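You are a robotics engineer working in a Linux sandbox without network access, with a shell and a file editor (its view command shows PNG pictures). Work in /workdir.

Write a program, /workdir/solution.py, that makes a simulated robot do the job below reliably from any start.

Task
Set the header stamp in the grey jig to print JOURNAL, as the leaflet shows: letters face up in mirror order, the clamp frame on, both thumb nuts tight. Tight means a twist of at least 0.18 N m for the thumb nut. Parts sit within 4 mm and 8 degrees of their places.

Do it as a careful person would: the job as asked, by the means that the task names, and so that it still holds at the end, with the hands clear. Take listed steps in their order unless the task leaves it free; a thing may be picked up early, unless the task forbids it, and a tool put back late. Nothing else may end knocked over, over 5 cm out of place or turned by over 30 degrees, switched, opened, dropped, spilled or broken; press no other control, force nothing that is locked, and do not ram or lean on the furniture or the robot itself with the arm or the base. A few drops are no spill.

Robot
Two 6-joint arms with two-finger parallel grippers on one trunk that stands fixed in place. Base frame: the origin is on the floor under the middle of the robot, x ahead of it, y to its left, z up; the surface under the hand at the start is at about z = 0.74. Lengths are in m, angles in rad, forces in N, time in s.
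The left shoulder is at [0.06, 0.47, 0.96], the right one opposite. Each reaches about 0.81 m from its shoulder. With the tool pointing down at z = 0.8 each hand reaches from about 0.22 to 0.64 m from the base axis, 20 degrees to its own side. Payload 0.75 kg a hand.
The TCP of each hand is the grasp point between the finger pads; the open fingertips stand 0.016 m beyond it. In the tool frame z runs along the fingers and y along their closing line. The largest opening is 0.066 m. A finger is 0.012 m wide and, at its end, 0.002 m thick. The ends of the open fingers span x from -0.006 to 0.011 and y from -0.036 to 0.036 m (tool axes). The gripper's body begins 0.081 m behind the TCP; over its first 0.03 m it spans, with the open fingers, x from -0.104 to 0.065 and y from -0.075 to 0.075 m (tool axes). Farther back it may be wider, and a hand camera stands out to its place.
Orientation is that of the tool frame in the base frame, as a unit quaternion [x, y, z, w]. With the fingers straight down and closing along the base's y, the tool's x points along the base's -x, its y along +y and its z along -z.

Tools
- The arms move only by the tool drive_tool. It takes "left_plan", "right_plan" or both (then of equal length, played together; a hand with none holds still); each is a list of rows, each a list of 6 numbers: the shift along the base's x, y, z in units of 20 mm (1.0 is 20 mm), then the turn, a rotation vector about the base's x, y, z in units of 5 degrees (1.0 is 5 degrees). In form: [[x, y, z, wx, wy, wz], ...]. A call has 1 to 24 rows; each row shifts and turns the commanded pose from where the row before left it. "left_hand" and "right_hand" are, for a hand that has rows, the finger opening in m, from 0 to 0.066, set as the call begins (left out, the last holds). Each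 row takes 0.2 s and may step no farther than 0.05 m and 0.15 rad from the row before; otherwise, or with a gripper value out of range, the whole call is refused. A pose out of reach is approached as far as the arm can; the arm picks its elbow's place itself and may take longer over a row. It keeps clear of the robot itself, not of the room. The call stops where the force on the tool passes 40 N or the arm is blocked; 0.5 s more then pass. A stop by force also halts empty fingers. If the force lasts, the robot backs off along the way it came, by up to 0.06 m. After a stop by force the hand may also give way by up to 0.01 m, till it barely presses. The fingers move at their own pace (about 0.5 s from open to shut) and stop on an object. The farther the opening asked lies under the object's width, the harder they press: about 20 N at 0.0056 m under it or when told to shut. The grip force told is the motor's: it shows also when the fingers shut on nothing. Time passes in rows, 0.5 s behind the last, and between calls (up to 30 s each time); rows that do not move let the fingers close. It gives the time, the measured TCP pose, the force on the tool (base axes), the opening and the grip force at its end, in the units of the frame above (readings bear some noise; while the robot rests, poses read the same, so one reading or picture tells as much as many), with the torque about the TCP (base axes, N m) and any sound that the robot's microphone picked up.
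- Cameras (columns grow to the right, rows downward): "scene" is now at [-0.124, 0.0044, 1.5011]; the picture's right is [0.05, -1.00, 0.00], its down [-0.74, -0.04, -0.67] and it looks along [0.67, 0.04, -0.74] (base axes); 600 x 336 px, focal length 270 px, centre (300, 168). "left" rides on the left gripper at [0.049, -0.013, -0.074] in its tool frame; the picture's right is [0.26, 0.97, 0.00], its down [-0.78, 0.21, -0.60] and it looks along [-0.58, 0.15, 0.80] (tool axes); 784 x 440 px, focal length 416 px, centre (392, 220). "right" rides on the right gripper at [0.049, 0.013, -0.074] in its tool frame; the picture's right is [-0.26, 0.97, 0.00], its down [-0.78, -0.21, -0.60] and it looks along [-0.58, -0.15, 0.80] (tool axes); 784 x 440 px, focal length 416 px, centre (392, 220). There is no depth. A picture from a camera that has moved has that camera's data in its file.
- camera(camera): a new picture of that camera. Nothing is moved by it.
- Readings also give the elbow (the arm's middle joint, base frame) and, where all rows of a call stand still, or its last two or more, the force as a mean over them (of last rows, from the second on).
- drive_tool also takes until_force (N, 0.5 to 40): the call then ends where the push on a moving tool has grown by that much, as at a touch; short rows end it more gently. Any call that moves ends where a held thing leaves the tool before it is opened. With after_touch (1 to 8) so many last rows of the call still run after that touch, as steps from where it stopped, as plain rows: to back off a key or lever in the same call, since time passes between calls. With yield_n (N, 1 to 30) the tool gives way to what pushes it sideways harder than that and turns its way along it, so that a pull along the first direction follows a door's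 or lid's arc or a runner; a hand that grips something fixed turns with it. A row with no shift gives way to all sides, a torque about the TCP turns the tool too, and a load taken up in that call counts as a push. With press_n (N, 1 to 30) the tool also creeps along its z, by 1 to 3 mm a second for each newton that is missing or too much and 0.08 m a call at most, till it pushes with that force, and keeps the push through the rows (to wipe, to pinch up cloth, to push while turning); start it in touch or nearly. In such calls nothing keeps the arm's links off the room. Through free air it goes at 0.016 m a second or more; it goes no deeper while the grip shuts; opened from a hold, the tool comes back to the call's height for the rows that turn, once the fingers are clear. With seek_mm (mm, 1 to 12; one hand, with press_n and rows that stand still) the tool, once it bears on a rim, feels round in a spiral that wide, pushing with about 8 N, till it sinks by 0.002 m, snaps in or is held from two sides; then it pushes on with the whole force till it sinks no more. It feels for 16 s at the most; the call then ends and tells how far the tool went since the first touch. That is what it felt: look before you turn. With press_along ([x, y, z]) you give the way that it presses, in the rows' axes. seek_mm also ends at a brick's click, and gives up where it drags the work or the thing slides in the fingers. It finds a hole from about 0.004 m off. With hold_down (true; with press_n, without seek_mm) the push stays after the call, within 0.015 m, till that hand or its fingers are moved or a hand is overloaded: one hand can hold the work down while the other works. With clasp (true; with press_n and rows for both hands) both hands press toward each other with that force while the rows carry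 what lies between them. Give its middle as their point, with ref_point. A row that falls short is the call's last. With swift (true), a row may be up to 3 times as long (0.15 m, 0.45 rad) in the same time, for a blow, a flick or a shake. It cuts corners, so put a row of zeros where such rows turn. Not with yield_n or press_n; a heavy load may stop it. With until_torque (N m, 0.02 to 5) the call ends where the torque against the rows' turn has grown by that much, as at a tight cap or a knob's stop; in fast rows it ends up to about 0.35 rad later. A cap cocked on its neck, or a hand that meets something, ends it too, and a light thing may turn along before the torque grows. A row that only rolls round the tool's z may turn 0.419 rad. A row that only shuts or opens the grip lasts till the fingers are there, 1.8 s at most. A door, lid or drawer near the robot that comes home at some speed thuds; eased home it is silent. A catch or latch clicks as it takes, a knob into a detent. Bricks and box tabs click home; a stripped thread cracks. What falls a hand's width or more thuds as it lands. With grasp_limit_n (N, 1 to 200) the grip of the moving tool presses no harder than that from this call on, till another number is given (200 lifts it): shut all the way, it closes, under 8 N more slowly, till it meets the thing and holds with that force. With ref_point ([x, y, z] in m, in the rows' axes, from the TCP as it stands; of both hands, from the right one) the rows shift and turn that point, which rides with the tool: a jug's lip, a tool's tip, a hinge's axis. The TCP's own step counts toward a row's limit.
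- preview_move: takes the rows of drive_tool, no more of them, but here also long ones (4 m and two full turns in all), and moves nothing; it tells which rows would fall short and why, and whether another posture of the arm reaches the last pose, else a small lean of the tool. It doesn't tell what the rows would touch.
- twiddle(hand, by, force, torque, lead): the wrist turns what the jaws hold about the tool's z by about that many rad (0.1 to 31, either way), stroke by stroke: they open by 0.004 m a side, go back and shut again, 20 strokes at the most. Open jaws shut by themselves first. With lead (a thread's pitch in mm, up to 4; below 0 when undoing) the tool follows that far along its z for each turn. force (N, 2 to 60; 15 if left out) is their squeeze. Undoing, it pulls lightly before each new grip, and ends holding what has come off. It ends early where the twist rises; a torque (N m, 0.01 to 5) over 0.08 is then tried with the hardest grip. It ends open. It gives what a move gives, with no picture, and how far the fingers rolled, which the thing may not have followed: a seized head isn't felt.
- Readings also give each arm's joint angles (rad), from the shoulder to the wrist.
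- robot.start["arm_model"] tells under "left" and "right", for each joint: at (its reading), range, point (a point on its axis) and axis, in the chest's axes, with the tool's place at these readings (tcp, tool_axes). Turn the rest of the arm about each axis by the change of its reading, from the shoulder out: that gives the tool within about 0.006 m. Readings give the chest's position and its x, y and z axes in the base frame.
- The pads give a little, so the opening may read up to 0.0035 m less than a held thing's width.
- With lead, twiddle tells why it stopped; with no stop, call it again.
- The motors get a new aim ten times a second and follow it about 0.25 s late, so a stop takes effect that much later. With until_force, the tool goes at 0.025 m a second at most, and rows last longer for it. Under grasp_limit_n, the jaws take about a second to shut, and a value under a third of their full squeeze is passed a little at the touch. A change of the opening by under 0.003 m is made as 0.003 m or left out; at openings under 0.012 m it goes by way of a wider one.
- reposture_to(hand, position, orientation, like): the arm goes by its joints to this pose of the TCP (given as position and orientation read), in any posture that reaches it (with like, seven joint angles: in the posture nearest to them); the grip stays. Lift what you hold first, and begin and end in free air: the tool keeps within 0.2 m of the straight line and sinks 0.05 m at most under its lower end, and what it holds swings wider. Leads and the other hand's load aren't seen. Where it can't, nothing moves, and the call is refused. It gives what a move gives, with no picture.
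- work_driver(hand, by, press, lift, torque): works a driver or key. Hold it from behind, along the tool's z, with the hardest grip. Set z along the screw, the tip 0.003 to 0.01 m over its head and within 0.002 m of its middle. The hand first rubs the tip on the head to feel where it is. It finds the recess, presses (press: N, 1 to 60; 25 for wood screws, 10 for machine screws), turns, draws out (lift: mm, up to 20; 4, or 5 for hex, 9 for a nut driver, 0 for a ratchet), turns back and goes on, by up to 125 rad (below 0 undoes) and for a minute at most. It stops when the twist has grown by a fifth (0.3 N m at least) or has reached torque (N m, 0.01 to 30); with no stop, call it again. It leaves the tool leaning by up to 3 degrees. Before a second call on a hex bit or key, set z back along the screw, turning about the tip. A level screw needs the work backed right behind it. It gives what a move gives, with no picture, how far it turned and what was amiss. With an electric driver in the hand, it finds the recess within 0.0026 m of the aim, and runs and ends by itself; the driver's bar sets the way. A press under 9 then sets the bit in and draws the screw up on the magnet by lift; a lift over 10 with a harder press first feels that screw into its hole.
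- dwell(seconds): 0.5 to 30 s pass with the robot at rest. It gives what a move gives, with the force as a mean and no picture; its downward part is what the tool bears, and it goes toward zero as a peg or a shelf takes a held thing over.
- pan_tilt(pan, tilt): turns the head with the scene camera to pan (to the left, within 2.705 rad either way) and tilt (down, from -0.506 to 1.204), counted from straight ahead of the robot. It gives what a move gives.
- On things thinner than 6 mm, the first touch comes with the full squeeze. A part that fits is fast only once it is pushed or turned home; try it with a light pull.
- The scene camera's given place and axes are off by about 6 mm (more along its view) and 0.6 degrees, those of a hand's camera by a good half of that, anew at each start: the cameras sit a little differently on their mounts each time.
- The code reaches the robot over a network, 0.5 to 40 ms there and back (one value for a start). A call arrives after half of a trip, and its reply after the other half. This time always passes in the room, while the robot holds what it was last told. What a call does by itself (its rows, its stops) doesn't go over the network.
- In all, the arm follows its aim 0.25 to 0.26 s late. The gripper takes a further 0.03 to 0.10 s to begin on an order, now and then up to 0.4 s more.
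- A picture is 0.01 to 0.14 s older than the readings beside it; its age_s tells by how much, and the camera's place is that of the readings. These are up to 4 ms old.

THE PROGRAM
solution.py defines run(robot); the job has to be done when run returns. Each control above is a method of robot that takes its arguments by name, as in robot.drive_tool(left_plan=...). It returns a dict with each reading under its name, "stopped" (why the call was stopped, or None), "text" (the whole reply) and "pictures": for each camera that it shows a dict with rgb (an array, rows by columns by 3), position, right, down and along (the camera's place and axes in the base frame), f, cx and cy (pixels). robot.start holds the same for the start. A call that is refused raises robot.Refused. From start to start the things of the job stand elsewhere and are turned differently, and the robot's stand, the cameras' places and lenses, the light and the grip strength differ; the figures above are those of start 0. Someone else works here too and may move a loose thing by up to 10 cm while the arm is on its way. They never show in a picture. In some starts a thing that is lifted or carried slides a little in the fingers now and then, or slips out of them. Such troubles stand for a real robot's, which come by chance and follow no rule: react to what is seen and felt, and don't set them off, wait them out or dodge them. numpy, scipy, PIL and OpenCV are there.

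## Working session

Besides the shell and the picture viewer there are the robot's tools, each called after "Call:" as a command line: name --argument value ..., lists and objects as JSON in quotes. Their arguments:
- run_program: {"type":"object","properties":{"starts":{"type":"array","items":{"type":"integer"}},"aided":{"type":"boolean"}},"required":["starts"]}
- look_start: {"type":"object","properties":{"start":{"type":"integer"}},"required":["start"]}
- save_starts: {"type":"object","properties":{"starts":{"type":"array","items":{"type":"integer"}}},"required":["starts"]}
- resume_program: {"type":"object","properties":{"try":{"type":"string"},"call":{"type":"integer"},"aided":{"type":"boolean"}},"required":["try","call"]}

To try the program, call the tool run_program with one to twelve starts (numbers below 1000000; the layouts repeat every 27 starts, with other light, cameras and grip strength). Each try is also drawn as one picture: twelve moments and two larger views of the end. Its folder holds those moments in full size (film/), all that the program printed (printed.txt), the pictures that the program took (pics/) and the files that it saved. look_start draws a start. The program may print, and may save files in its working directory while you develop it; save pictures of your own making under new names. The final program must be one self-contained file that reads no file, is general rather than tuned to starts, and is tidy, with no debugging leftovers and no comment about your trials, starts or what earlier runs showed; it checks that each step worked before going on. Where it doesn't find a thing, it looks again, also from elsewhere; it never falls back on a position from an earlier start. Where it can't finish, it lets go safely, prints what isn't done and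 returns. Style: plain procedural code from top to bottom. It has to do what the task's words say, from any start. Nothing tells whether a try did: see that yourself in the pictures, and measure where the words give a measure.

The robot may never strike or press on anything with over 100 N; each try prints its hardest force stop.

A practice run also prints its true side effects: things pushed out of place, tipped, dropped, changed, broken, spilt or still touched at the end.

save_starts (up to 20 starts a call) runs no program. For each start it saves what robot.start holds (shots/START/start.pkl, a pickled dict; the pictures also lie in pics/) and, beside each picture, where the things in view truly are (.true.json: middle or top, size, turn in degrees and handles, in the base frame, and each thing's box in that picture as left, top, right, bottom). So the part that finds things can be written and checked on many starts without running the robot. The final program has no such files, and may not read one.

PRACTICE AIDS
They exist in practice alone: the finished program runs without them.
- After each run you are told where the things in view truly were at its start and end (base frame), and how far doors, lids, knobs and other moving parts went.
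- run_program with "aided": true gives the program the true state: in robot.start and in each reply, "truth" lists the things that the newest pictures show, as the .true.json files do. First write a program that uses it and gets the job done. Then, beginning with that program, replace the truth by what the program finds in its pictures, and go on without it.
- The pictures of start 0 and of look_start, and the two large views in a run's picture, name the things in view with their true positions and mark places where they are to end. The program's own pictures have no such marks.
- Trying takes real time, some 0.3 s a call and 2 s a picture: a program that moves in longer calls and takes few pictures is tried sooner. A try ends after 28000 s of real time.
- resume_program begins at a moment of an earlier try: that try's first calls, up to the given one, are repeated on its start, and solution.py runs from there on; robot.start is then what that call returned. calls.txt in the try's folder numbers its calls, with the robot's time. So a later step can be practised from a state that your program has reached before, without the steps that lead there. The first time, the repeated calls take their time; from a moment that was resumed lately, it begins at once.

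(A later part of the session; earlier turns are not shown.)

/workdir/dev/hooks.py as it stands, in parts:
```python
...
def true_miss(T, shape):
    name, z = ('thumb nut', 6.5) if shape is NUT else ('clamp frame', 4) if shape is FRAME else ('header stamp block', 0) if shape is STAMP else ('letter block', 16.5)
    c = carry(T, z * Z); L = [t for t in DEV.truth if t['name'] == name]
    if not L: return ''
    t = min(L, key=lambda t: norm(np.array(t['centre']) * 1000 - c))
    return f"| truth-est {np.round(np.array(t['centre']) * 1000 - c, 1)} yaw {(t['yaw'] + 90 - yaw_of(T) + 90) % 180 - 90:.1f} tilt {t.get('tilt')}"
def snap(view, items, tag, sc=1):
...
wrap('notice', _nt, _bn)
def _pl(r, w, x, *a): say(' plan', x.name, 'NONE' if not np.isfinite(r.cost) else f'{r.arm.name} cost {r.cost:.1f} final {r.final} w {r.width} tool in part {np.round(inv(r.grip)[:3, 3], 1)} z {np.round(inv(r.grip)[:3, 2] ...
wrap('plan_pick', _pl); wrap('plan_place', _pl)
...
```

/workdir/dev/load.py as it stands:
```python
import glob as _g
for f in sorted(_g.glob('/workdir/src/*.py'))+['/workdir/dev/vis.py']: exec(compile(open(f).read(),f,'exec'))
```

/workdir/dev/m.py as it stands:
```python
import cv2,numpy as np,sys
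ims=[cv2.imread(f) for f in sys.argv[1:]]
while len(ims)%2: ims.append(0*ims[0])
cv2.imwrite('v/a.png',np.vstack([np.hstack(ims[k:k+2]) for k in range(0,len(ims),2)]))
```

```bash
cd /workdir; cut -c1-190 runs/020_start9/log.txt | grep -v -E "   miss|stamp (left|right)|SEATED|travel|fingers (66|35|40|3)" | sed 's/tool in part//; s/truth-est//'
```

```text
[302 0s]  plan L right cost 34.6 final False w 13.8  [-15.6   0.    9.2] z [0.97 0.   0.26] x [ 0.3  0.  -1. ] to 409.9 -80.0 755.1 -137.9 0.0 115.7 lean 100
[303 752s]    ! drive_tool None left hand out of reach, approached as far as the arm can: row 6 (row 6: the arm is stretched; short by 0.032 m and 0.035 rad)
[305 756s]    ! drive_tool None right hand out of reach, approached as far as the arm can: row 1 (row 1: the arm is stretched; short by 0.034 m and 0.122 rad)
[306 757s]    ! drive_tool None right hand out of reach, approached as far as the arm can: row 1 (row 1: the arm is stretched; short by 0.007 m and 0.14 rad)
[307 757s]   refind L False score 0.00 alike 0.00 n 0 moved 0.0 0.0 0.0 0.0 0.0 0.0 |  [-5.5  3.9 -2.3] yaw 5.6 tilt 180
[313 802s]   noticed A FALLEN 506.2 -25.6 776.5 0.1 101.2 0.6 lean 101 |  [ -7.4 -15.4  12.7] yaw -1.8 tilt 0
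[324 868s] STOOD L None True
[324 868s] PART L real 509s cpu 106s
[324 868s]  plan R left cost 27.6 final False w 20.0  [-0.  10.8 26.9] z [ 0.   -0.98 -0.17] x [-0.   0.2 -1. ] to 282.2 38.4 748.0 87.8 23.5 23.5 lean 90
[326 879s]   refind R True score 0.84 alike 0.69 n 71 moved 1.5 0.8 -0.1 0.2 0.1 -1.0 |  [ 6.8  1.8 -1. ] yaw -0.3 tilt 73
[326 879s]   noticed L FALLEN 523.7 -14.8 796.9 76.9 75.9 -64.1 lean 100 |  [-8.6 -9.9 -8.1] yaw 88.6 tilt 0
[329 904s]    line_up True 1.4 -0.1 -1.0 0.1 0.2 0.1 z 17.2
[330 904s]    sink 0.8 -0.8 0.4 0.2 0.2 0.1 in stamp 45.5 217.5 13.6 73.0 7.5 9.7
[331 906s]    fingers 0 -> 18.9 force 25.4
[331 906s]  plan left left cost 27.6 final False w 20.0  [ 0.   7.8 26.6] z [-0.   -0.98 -0.18] x [ 0.   0.2 -1. ] to 282.2 38.4 748.0 87.8 23.5 23.5 lean 90
[333 913s]   grip True score 0.77 alike 0.00 n 56 moved 0.3 -0.3 -0.6 0.8 0.6 0.1 gap 18.9 |  [7.2 2.3 0. ] yaw 17.0 tilt 89
[334 914s]    line_up True 0.7 -1.3 -0.5 0.1 0.0 0.1 z 12.9
[335 915s]    sink 0.1 -0.4 2.8 0.1 0.0 0.1 in stamp -225.0 70.6 8.2 87.8 23.6 23.6
[339 920s]   noticed R FALLEN 282.6 37.9 748.4 88.5 22.8 23.8 lean 90 |  [ 8.2  1.4 -0.3] yaw -0.4 tilt 90
[339 920s]  plan R right cost 27.2 final False w 20.0  [-0. 11. 25.] z [ 0. -1. -0.] x [-0.  0. -1.] to 410.5 -80.0 748.0 69.3 -69.3 -69.3 lean 90
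[342 932s]   refind R True score 0.94 alike 0.60 n 44 moved 0.4 -0.1 0.8 -0.2 0.1 -0.1 |  [ 7.8  1.5 -1.1] yaw -0.2 tilt 90
[343 934s]    line_up True 0.5 0.2 -0.9 -0.0 -0.3 -0.1 z 13.2
[344 935s]    sink -0.3 -0.9 -1.4 -0.3 -0.0 0.0 in stamp -224.7 69.5 7.8 88.0 22.9 23.6
[345 936s]    fingers 0 -> 18.9 force 25.2
[345 936s]  plan right right cost 27.2 final False w 20.0  [-0.8  9.3 25.4] z [-0.01 -1.    0.  ] x [ 0. -0. -1.] to 410.5 -80.0 748.0 69.3 -69.3 -69.3 lean 90
[348 947s]   grip True score 0.70 alike 0.00 n 57 moved -0.2 0.5 -3.7 1.1 1.1 -0.8 gap 18.9 |  [8.2 2.3 1.6] yaw -6.4 tilt 88
[349 950s]    line_up True -0.1 0.7 1.8 0.4 -0.2 -0.1 z 12.9
[350 951s]    sink 0.6 -0.8 1.6 -0.1 -0.3 0.0 in stamp -96.2 -48.2 7.0 69.5 -69.5 -69.0
[354 956s]   noticed R FALLEN 411.4 -81.0 749.8 69.1 -70.0 -67.1 lean 91 |  [ 8.1  3.2 -1.6] yaw -1.5 tilt 90
[354 956s]  plan R right cost 27.2 final False w 20.0  [-0. 11. 25.] z [ 0. -1. -0.] x [-0.  0. -1.] to 410.5 -80.0 748.0 69.3 -69.3 -69.3 lean 90
[356 962s]   refind R True score 0.95 alike 0.69 n 32 moved 0.0 0.2 -0.1 0.1 -0.2 -0.1 |  [ 8.   3.  -1.5] yaw -1.3 tilt 90
[357 964s]    line_up True 0.3 -1.3 -0.7 -0.3 -0.0 -0.3 z 13.8
[358 964s]    sink 0.1 -1.4 0.0 -0.3 -0.0 -0.3 in stamp -95.7 -49.5 9.8 69.0 -70.5 -67.0
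[359 965s]    fingers 0 -> 18.9 force 25.1
[359 965s]  plan right right cost 27.2 final False w 20.0  [ 1.1 11.1 24.9] z [ 0.01 -1.   -0.  ] x [ 0.  0. -1.] to 410.5 -80.0 748.0 69.3 -69.3 -69.3 lean 90
[361 970s]   grip True score 0.69 alike 0.00 n 56 moved -0.5 -0.8 -2.5 -1.8 0.3 0.2 gap 18.9 |  [7.9 2.  1.3] yaw 53.0 tilt 89
[362 972s]    line_up True -1.0 -2.8 -2.4 -0.3 0.5 -0.0 z 12.9
[363 974s]    sink 0.8 -0.5 1.5 0.2 -0.2 -0.1 in stamp -96.0 -47.9 7.0 69.5 -69.4 -69.4
[367 978s]   noticed R FALLEN 412.0 -81.6 749.8 68.7 -70.8 -68.0 lean 91 |  [ 7.5  2.5 -1.6] yaw -1.2 tilt 90
[367 978s]  plan R right cost 27.2 final False w 20.0  [-0. 11. 25.] z [ 0. -1. -0.] x [-0.  0. -1.] to 410.5 -80.0 748.0 69.3 -69.3 -69.3 lean 90
[369 985s]   refind R True score 0.91 alike 0.70 n 39 moved 0.1 0.3 -0.4 0.1 -0.2 0.1 |  [ 7.4  2.2 -1.1] yaw -1.2 tilt 90
[370 986s]    line_up True -0.9 -0.4 -0.5 -0.6 0.3 0.1 z 13.4
[371 987s]    sink 0.6 0.9 0.3 0.0 -0.1 -0.2 in stamp -94.6 -47.7 9.7 69.0 -71.0 -68.0
[372 988s]    fingers 0 -> 18.9 force 24.8
[372 988s]  plan right right cost 27.2 final False w 20.0  [-0.9 10.7 24.7] z [-0. -1. -0.] x [ 0.  0. -1.] to 410.5 -80.0 748.0 69.3 -69.3 -69.3 lean 90
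[374 993s]   grip True score 0.64 alike 0.00 n 55 moved -0.1 0.1 0.2 0.4 1.0 -0.2 gap 18.9 |  [ 7.4  2.8 -1. ] yaw -50.3 tilt 89
[375 995s]    line_up True -1.4 0.6 -1.3 0.2 0.1 0.1 z 12.9
[376 996s]    sink -1.0 0.9 3.9 0.4 0.0 -0.1 in stamp -97.8 -46.5 9.3 69.5 -69.2 -69.7
[380 1000s]   noticed R FALLEN 409.4 -78.6 749.9 69.4 -70.1 -69.1 lean 91 |  [ 8.1  2.5 -1.8] yaw 0.1 tilt 90
[380 1000s]  plan R right cost 27.2 final False w 20.0  [-0. 11. 25.] z [ 0. -1. -0.] x [-0.  0. -1.] to 410.5 -80.0 748.0 69.3 -69.3 -69.3 lean 90
[382 1007s]   refind R True score 0.93 alike 0.70 n 38 moved 0.3 -0.0 0.0 0.1 -0.3 -0.3 |  [ 7.8  2.4 -1.7] yaw 0.5 tilt 90
[383 1009s]    line_up True 0.6 0.5 -0.2 0.0 -0.1 -0.1 z 14.0
[384 1010s]    sink 0.5 0.6 -0.4 0.0 -0.1 -0.0 in stamp -97.1 -45.4 9.6 69.7 -70.5 -69.2
[385 1011s]    fingers 0 -> 18.9 force 24.5
[385 1011s]  plan right right cost 27.2 final False w 20.0  [-0.2 10.  24.7] z [-0. -1. -0.] x [ 0.  0. -1.] to 410.5 -80.0 748.0 69.3 -69.3 -69.3 lean 90
[387 1016s]   grip True score 0.74 alike 0.00 n 55 moved -0.2 -0.1 -0.6 -0.2 1.1 0.1 gap 18.9 |  [ 7.6  2.5 -1. ] yaw 7.1 tilt 89
[388 1018s]    line_up True 1.7 0.8 0.8 0.1 -0.2 0.1 z 12.9
[389 1019s]    sink 1.5 0.3 3.9 0.2 -0.2 -0.3 in stamp -95.3 -47.1 9.4 69.5 -69.5 -69.5
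[393 1024s]   noticed R FALLEN 412.1 -79.8 749.8 68.5 -71.1 -68.3 lean 91 |  [ 7.4  2.6 -1.6] yaw -1.8 tilt 90
[393 1024s] STOOD R 412.1 -79.8 749.8 68.5 -71.1 -68.3 True
[393 1024s] PART R real 758s cpu 163s
[393 1024s]  plan N left cost 27.2 final False w 20.0  [-0. 11. 25.] z [ 0. -1. -0.] x [-0.  0. -1.] to 282.2 11.6 748.4 29.6 110.4 110.4 lean 90
[397 1040s]   refind N True score 0.89 alike 0.02 n 64 moved 1.4 -0.1 -0.9 0.2 -0.3 -0.8 |  [7.2 2.3 0.2] yaw 0.5 tilt 90
[398 1042s]    line_up True 0.3 -0.2 -0.4 0.0 -0.2 0.1 z 12.8
[399 1042s]    sink -0.7 -0.0 -1.4 0.0 0.1 0.2 in stamp -174.5 121.8 7.4 4.3 125.3 125.0
[400 1043s]    fingers 0 -> 18.9 force 24.8
[400 1043s]  plan left left cost 27.2 final False w 20.0  [ 1.1  9.  25.1] z [ 0. -1. -0.] x [-0.  0. -1.] to 282.2 11.6 748.4 29.6 110.4 110.4 lean 90
[402 1048s]   grip True score 0.66 alike 0.00 n 54 moved 0.2 0.2 -0.0 0.2 -0.1 -0.0 gap 18.9 |  [6.9 2.8 0.1] yaw 81.6 tilt 90
[403 1050s]    line_up True 0.1 1.5 0.7 -0.2 -0.1 -0.1 z 13.4
[404 1051s]    sink -0.3 1.9 2.8 0.1 -0.0 -0.1 in stamp -225.4 46.0 8.7 29.6 110.3 110.4
[408 1056s]   noticed N FALLEN 280.8 13.8 748.3 29.3 110.0 110.3 lean 90 |  [7.9 2.  0.6] yaw 0.4 tilt 90
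[408 1056s]  plan N right cost 27.2 final False w 20.0  [-0. 11. 25.] z [ 0. -1. -0.] x [-0.  0. -1.] to 312.8 -78.4 748.4 29.6 -110.4 -110.4 lean 90
[411 1068s]   refind N True score 0.91 alike 0.23 n 44 moved 0.3 0.2 0.6 -0.3 0.1 -0.1 |  [7.6 1.7 0.1] yaw 0.6 tilt 90
[413 1072s]    line_up True 0.2 -0.7 -0.6 -0.1 0.0 0.1 z 12.9
[414 1072s]    sink -0.6 -2.3 -2.6 -0.5 0.2 -0.0 in stamp -226.9 44.3 6.3 29.4 110.9 109.4
[415 1073s]    fingers 0 -> 18.9 force 24.6
[415 1073s]  plan right right cost 27.2 final False w 20.0  [-0.6  8.  22.8] z [-0.   -1.   -0.01] x [ 0.  0. -1.] to 312.8 -78.4 748.4 29.6 -110.4 -110.4 lean 90
[417 1080s]   grip True score 0.79 alike 0.00 n 53 moved 0.5 -0.1 0.8 -1.5 -0.6 0.0 gap 18.9 |  [ 7.9  1.8 -0.8] yaw 43.8 tilt 90
[418 1082s]    line_up True 0.9 -0.4 -0.5 -0.2 0.0 0.0 z 13.4
[419 1083s]    sink 0.9 -0.1 3.4 -0.2 -0.1 -0.1 in stamp -193.7 -46.0 9.3 29.6 -110.7 -110.3
[423 1088s]   noticed N FALLEN 313.8 -78.7 749.7 29.6 -110.5 -109.8 lean 90 |  [ 7.5  2.5 -0.6] yaw -0.6 tilt 90
[423 1088s]  plan N right cost 27.2 final False w 20.0  [-0. 11. 25.] z [ 0. -1. -0.] x [-0.  0. -1.] to 312.8 -78.4 748.4 29.6 -110.4 -110.4 lean 90
[425 1095s]   refind N True score 0.91 alike 0.09 n 50 moved -0.3 0.2 0.1 0.1 0.4 -0.8 |  [ 7.7  2.2 -0.7] yaw -0.1 tilt 90
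[427 1098s]    line_up True 0.1 0.5 -0.8 0.4 -0.2 0.0 z 13.7
[428 1099s]    sink -1.6 -2.3 -2.3 -0.4 0.2 0.0 in stamp -195.5 -48.3 7.4 28.3 -110.9 -109.8
[429 1100s]    fingers 0 -> 18.9 force 25.3
[429 1100s]  plan right right cost 27.2 final False w 20.0  [ 2.1  8.6 23.8] z [ 0.01 -1.   -0.  ] x [-0.  0. -1.] to 312.8 -78.4 748.4 29.6 -110.4 -110.4 lean 90
[431 1105s]   grip True score 0.53 alike 0.00 n 62 moved 0.2 -0.2 0.0 -0.3 -0.1 -0.3 gap 18.9 |  [ 5.2  0.5 -0.5] yaw -81.9 tilt 90
[432 1108s]    line_up True 0.4 -1.1 -0.9 -0.1 -0.1 0.2 z 13.4
[433 1108s]    sink 0.4 -1.1 3.2 -0.1 -0.1 0.1 in stamp -194.2 -47.0 9.1 29.7 -110.5 -110.2
[437 1113s]   noticed N FALLEN 310.8 -80.8 749.7 27.8 -109.9 -108.5 lean 90 |  [ 7.7  2.6 -0.7] yaw -2.9 tilt 90
[437 1113s]  plan N right cost 27.2 final False w 20.0  [-0. 11. 25.] z [ 0. -1. -0.] x [-0.  0. -1.] to 312.8 -78.4 748.4 29.6 -110.4 -110.4 lean 90
[439 1121s]   refind N True score 0.94 alike 0.28 n 37 moved 0.2 0.2 -0.5 -0.1 -0.3 -0.2 |  [ 7.4  2.4 -0.1] yaw -2.5 tilt 90
[440 1123s]    line_up True 1.1 -0.5 0.4 0.1 0.1 -0.1 z 13.2
[441 1124s]    sink 0.8 -1.4 -0.7 0.0 0.2 -0.1 in stamp -195.5 -49.4 8.5 27.7 -110.3 -108.6
[442 1124s]    fingers 0 -> 19.2 force 25.1
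[442 1124s]  plan right right cost 27.2 final False w 20.0  [-0.1  9.9 23.3] z [ 0. -1. -0.] x [ 0.  0. -1.] to 312.8 -78.4 748.4 29.6 -110.4 -110.4 lean 90
[444 1130s]   grip True score 0.74 alike 0.00 n 55 moved -0.1 -0.4 0.2 0.2 -0.0 0.3 gap 19.2 |  [ 7.4  2.4 -0.3] yaw -80.1 tilt 90
[445 1131s]    line_up True -1.0 -0.6 -0.7 -0.1 0.0 0.2 z 13.4
[446 1132s]    sink -0.8 -0.7 3.1 -0.1 0.0 0.1 in stamp -195.3 -46.6 9.0 29.6 -110.5 -110.2
[450 1137s]   noticed N FALLEN 312.2 -78.7 749.6 29.4 -110.6 -110.6 lean 90 |  [ 8.   2.3 -0.6] yaw 0.3 tilt 90
[450 1137s]  plan N right cost 27.2 final False w 20.0  [-0. 11. 25.] z [ 0. -1. -0.] x [-0.  0. -1.] to 312.8 -78.4 748.4 29.6 -110.4 -110.4 lean 90
[452 1145s]   refind N True score 0.95 alike 0.28 n 34 moved 0.1 -0.2 0.1 -0.1 -0.1 -0.2 |  [ 7.9  2.5 -0.7] yaw 0.6 tilt 90
[453 1147s]    line_up True -0.2 1.3 0.2 -0.0 -0.1 0.0 z 13.7
[454 1148s]    sink 0.1 0.6 0.2 -0.0 -0.1 -0.1 in stamp -195.0 -45.8 9.9 29.3 -110.9 -110.7
[455 1149s]    fingers 0 -> 18.9 force 25.1
[455 1149s]  plan right right cost 27.2 final False w 20.0  [ 0.1 10.2 25.1] z [ 0. -1. -0.] x [-0.  0. -1.] to 312.8 -78.4 748.4 29.6 -110.4 -110.4 lean 90
[457 1154s]   grip True score 0.76 alike 0.00 n 56 moved -0.2 0.1 -0.3 -0.5 -0.3 0.4 gap 18.9 |  [ 7.7  2.2 -0.1] yaw 20.7 tilt 90
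[458 1156s]    line_up True 0.4 -1.3 0.5 0.0 -0.1 0.0 z 13.4
[459 1157s]    sink -0.0 -2.0 3.0 -0.1 0.1 0.1 in stamp -194.6 -47.8 8.9 29.5 -110.4 -110.2
[463 1162s] STOOD N None True
[463 1162s] PART N real 931s cpu 205s
[463 1162s]  plan A NONE
[463 1162s]  plan A NONE
[463 1162s]  plan A NONE
[463 1162s]  plan A NONE
[463 1162s]  plan A NONE
[463 1162s] STOOD A 506.2 -25.6 776.5 0.1 101.2 0.6 True
[463 1162s] PART A real 934s cpu 208s
[463 1162s]  plan L right cost 36.6 final False w 13.8  [-15.6   0.   14.8] z [ 0.97  0.   -0.26] x [-0.3  0.  -1. ] to 312.4 -77.9 755.1 -99.8 57.6 83.8 lean 100
[466 1180s]   refind L True score 0.63 alike 0.01 n 69 moved -0.0 0.6 -0.9 0.2 0.8 0.2 |  [ -8.6 -10.5  -7.2] yaw 89.4 tilt 0
[467 1212s]    line_up True 0.5 -0.2 0.7 0.0 0.1 0.0 z 60.0
[468 1213s]    sink -0.7 -1.0 -2.5 0.0 0.3 -0.1 in stamp 15.6 17.5 53.6 76.5 76.9 -64.8
[469 1214s]    fingers 0 -> 0.0 force 19.9
[470 1214s]    fingers 28.8 -> 28.9 force 0.0
[470 1214s]  plan L right cost 36.8 final False w 13.8  [-15.6   0.   14.8] z [ 0.97  0.   -0.26] x [-0.3  0.  -1. ] to 312.4 -77.9 755.1 -99.8 57.6 83.8 lean 100
[472 1220s]   refind L False score 0.28 alike 0.76 n 87 moved -13.3 6.9 3.3 -0.0 1.6 -0.4 |  [  4.9 -20.4 -10.4] yaw -87.3 tilt 0
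[488 1363s] STOOD L None True
[488 1363s] PART L real 1316s cpu 447s
[488 1363s]  plan second nut right cost 43.4 final False w 25.5  [ 0.   3.  -5.5] z [-0.   -0.28  0.96] x [-0.  -1.  -0.3] to 290.0 25.0 753.0 180.0 0.0 0.0 lean 180
[491 1381s]   refind second nut True score 0.81 alike 0.72 n 127 moved 0.1 5.1 -12.8 1.3 -158.9 -83.4 |  [8.2 2.7 0.3] yaw -9.0 tilt 151
[491 1381s]   noticed N FALLEN 457.6 -23.3 770.2 179.5 -1.8 -0.3 lean 180 |  [8.4 0.4 2.3] yaw 42.0 tilt 180
[491 1381s]   noticed L FALLEN 463.8 -45.7 789.2 -179.1 -0.5 2.8 lean 178 |  [  2.8  22.4 -16.7] yaw 51.6 tilt 180
[491 1381s]  plan second nut right cost 8.5 final False w 25.5  [ 2.2  2.6 20.3] z [-0.2  -0.24 -0.95] x [-0.6 -0.7  0.3] to 291.9 25.0 741.7 0.0 -13.0 0.0 lean 13
[493 1413s]   refind second nut True score 0.86 alike 0.72 n 108 moved -0.0 0.3 -0.7 -0.0 0.2 1.3 |  [8.2 2.4 0.9] yaw -53.8 tilt 151
[494 1418s]    line_up True -0.5 -1.2 -1.7 -0.4 0.1 -0.1 z 39.3
[495 1419s]    sink 0.1 -0.2 -0.7 -0.3 -0.1 0.0 in stamp -11.4 -65.8 34.6 26.4 -8.9 43.9
[496 1420s]    fingers 0 -> 24.3 force 24.8
[496 1420s]  plan right right cost 7.8 final False w 25.5  [ 1.6  1.8 19.2] z [-0.2  -0.24 -0.95] x [-0.6 -0.7  0.3] to 291.9 25.0 741.7 5.7 -12.2 -49.8 lean 13
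[498 1429s]   grip True score 0.56 alike 0.00 n 99 moved 0.2 0.1 -1.3 -0.1 -0.1 -0.0 gap 24.3 |  [7.4 2.3 2.4] yaw -52.9 tilt 165
[499 1434s]    line_up True 0.3 -0.2 -0.8 -0.2 -0.1 -0.1 z 6.7
[500 1435s]    sink 0.2 -0.0 1.7 -0.2 -0.1 -0.1 in stamp -215.1 57.6 0.9 5.6 -12.3 -49.8
[504 1440s]   noticed second nut FALLEN 290.8 24.5 754.0 -0.0 179.9 -0.2 lean 180 |  [7.2 2.5 1.5] yaw -31.7 tilt 166
[504 1440s]  plan second nut left cost 33.8 final False w 25.5  [-7.   1.2 -4.6] z [ 0.63 -0.11  0.77] x [ 0.8 -0.1 -0.6] to 295.6 28.2 752.6 110.4 29.6 -110.4 lean 90
[507 1459s]   refind second nut True score 0.86 alike 0.49 n 166 moved 0.6 -0.6 0.3 0.1 1.1 -0.0 |  [6.7 3.1 1.2] yaw 72.4 tilt 166
[508 1461s]    line_up True 0.3 -0.6 0.8 -0.3 -0.0 0.2 z 18.3
[509 1462s]    sink -2.1 1.1 -2.2 0.5 0.4 -0.1 in stamp -217.8 57.7 12.1 -0.1 -178.6 -0.7
[510 1463s]    fingers 0 -> 24.6 force 24.9
[510 1463s]  plan left left cost 31.2 final False w 25.5  [-4.9  2.2 -2.3] z [ 0.64 -0.1   0.76] x [ 0.7 -0.1 -0.6] to 295.6 28.2 752.6 109.1 19.2 -104.1 lean 90
[513 1473s]   grip True score 0.78 alike 0.00 n 124 moved 2.7 0.5 -0.3 0.7 -1.3 0.8 gap 24.6 |  [ 4.5  0.5 -0.4] yaw -13.0 tilt 89
[514 1477s]    line_up True -0.3 -1.2 1.0 -0.2 -0.4 -0.2 z 17.6
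[515 1478s]    sink -1.2 -0.4 2.4 -0.2 0.0 -0.1 in stamp -212.7 60.6 12.5 109.0 19.0 -104.2
[525 1508s]   noticed second nut FALLEN 341.1 74.9 754.8 90.4 -3.8 -3.8 lean 90 |  [ 8.5  2.6 -1.7] yaw 88.9 tilt 90
[525 1508s]  plan second nut left cost 11.8 final False w 25.5  [-1.6  9.2 14.3] z [ 0.15 -0.84 -0.53] x [-0.1  0.5 -0.8] to 395.0 71.9 741.7 10.2 10.2 -89.6 lean 13
[527 1531s]   refind second nut True score 0.73 alike 0.70 n 164 moved 1.1 0.4 -0.7 -0.6 0.1 -0.8 |  [ 7.5  2.1 -1.1] yaw 89.7 tilt 90
[530 1544s]    line_up True 0.0 -0.8 1.3 -0.4 -0.1 0.2 z 18.0
[531 1544s]    sink -0.5 0.9 1.1 -0.2 -0.1 0.1 in stamp -165.7 108.9 15.1 89.6 -4.4 -4.3
[532 1546s]    fingers 0 -> 24.8 force 24.9
[532 1546s]  plan left left cost 10.4 final False w 25.5  [-2.1 10.  13.6] z [ 0.15 -0.84 -0.53] x [-0.1  0.5 -0.9] to 395.0 71.9 741.7 13.0 1.1 -10.0 lean 13
[534 1553s]   grip True score 0.65 alike 0.00 n 65 moved -0.1 -0.7 -0.2 -0.7 -0.6 -0.1 gap 24.8 |  [ 7.   1.6 -0.7] yaw -21.1 tilt 13
[535 1555s]    line_up True -0.1 -0.5 0.1 0.3 -0.3 -0.4 z 6.7
[536 1556s]    sink -0.1 -1.0 3.2 -0.2 -0.3 0.1 in stamp -112.4 103.6 2.4 12.7 0.8 -9.7
[545 1582s]   noticed second nut  393.6 71.0 739.5 0.0 0.0 0.0 lean 0 |  [ 8.4  2.  -0. ] yaw -30.0 tilt 0
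[545 1582s] STOOD second nut 393.6 71.0 739.5 0.0 0.0 0.0 False
[545 1582s] PART second nut real 1698s cpu 616s
[545 1582s] END real 1698s cpu 616s
```

```bash
cd /workdir && head -22 runs/020_start9/log.txt | cut -c1-200; sed -n '296,308p' runs/020_start9/calls.txt; sed -n '296,303p' runs/019_start9/calls.txt; cat > dev/t5.py <<'E'
exec(open('dev/load.py').read())
E
python3 dev/m.py runs/020_start9/d313_notice.jpg runs/020_start9/d326_notice.jpg runs/020_start9/d466_refind.jpg runs/020_start9/d491_notice.jpg
```

```text
[302 0s]  plan L right cost 34.6 final False w 13.8 tool in part [-15.6   0.    9.2] z [0.97 0.   0.26] x [ 0.3  0.  -1. ] to 409.9 -80.0 755.1 -137.9 0.0 115.7 lean 100
[303 752s]    ! drive_tool None left hand out of reach, approached as far as the arm can: row 6 (row 6: the arm is stretched; short by 0.032 m and 0.035 rad)
[304 755s]     travel left True [300. 400. 980.] miss 120.0 -132.4 95.1 -1.4 -6.9 -121.8 gap 65.9
[305 756s]    ! drive_tool None right hand out of reach, approached as far as the arm can: row 1 (row 1: the arm is stretched; short by 0.034 m and 0.122 rad)
[306 757s]    ! drive_tool None right hand out of reach, approached as far as the arm can: row 1 (row 1: the arm is stretched; short by 0.007 m and 0.14 rad)
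[306 757s]     travel right True [426. -17. 835.] miss -58.6 84.1 116.1 29.1 73.4 -89.7 gap 65.9
[307 757s]   refind L False score 0.00 alike 0.00 n 0 moved 0.0 0.0 0.0 0.0 0.0 0.0 | truth-est [-5.5  3.9 -2.3] yaw 5.6 tilt 180
[308 792s]     travel left True [300. 400. 980.] miss 12.3 -12.5 11.0 0.3 -0.8 -12.1 gap 65.9
[309 796s]     travel right True [ 300. -400.  980.] miss -8.0 10.8 9.3 -2.1 8.3 -7.9 gap 65.9
[312 802s]     travel right True [386. -40. 894.] miss 0.1 0.6 -0.7 -0.7 0.9 -0.6 gap 65.9
[313 802s]   stamp right True score 0.84 alike 0.00 n 371 seen-model 0.0 0.2 -0.2 0.2 -0.1 -0.0 rest 0.0 0.2 -0.2 0.2 -0.1 -0.0
[313 802s]   noticed A FALLEN 506.2 -25.6 776.5 0.1 101.2 0.6 lean 101 | truth-est [ -7.4 -15.4  12.7] yaw -1.8 tilt 0
[314 828s]     travel right True [ 504. -253.  903.] miss -1.8 -0.5 0.6 -0.1 0.2 -0.1 gap 65.9
[315 828s]   stamp right True score 0.82 alike 0.00 n 262 seen-model -0.4 0.2 0.0 -0.0 -0.3 -0.0 rest -0.3 0.2 -0.0 -0.0 -0.3 -0.0
[316 836s]     travel right True [ 390. -203.  903.] miss 1.3 1.0 0.3 -0.4 0.2 -0.1 gap 65.9
[318 842s]     travel right True [ 407. -366.  903.] miss -0.1 -1.2 1.7 0.2 0.0 -0.1 gap 65.9
[320 848s]     travel right True [ 300. -400.  980.] miss -0.2 0.2 -0.6 0.2 -0.0 0.2 gap 65.9
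[321 851s]     travel left True [416. 167. 904.] miss 0.5 -3.5 1.3 0.1 0.3 -1.5 gap 65.9
[322 851s]   stamp left True score 0.90 alike 0.00 n 306 seen-model -0.3 -0.3 0.0 0.1 -0.2 -0.1 rest -0.2 -0.3 0.0 0.1 -0.2 -0.1
[323 868s]     travel left True [520. 194. 895.] miss -0.3 0.5 -2.1 0.1 0.1 -0.2 gap 65.9
[324 868s]   stamp left True score 0.85 alike 0.00 n 134 seen-model -0.0 -0.0 0.6 0.1 -0.2 -0.1 rest -0.0 0.1 0.5 0.1 -0.2 -0.1
[324 868s] STOOD L None True
296 740.2 s camera
297 742.0 s drive_tool
298 742.7 s drive_tool
299 743.7 s drive_tool
300 746.2 s drive_tool
301 747.2 s drive_tool
302 747.2 s camera
303 752.3 s drive_tool
304 755.1 s drive_tool
305 756.0 s drive_tool
306 756.7 s drive_tool
307 756.7 s camera
308 791.5 s drive_tool
296 755.0 s camera
297 756.8 s drive_tool
298 757.7 s drive_tool
299 758.6 s drive_tool
300 761.2 s drive_tool
301 762.2 s drive_tool
302 762.2 s camera
```

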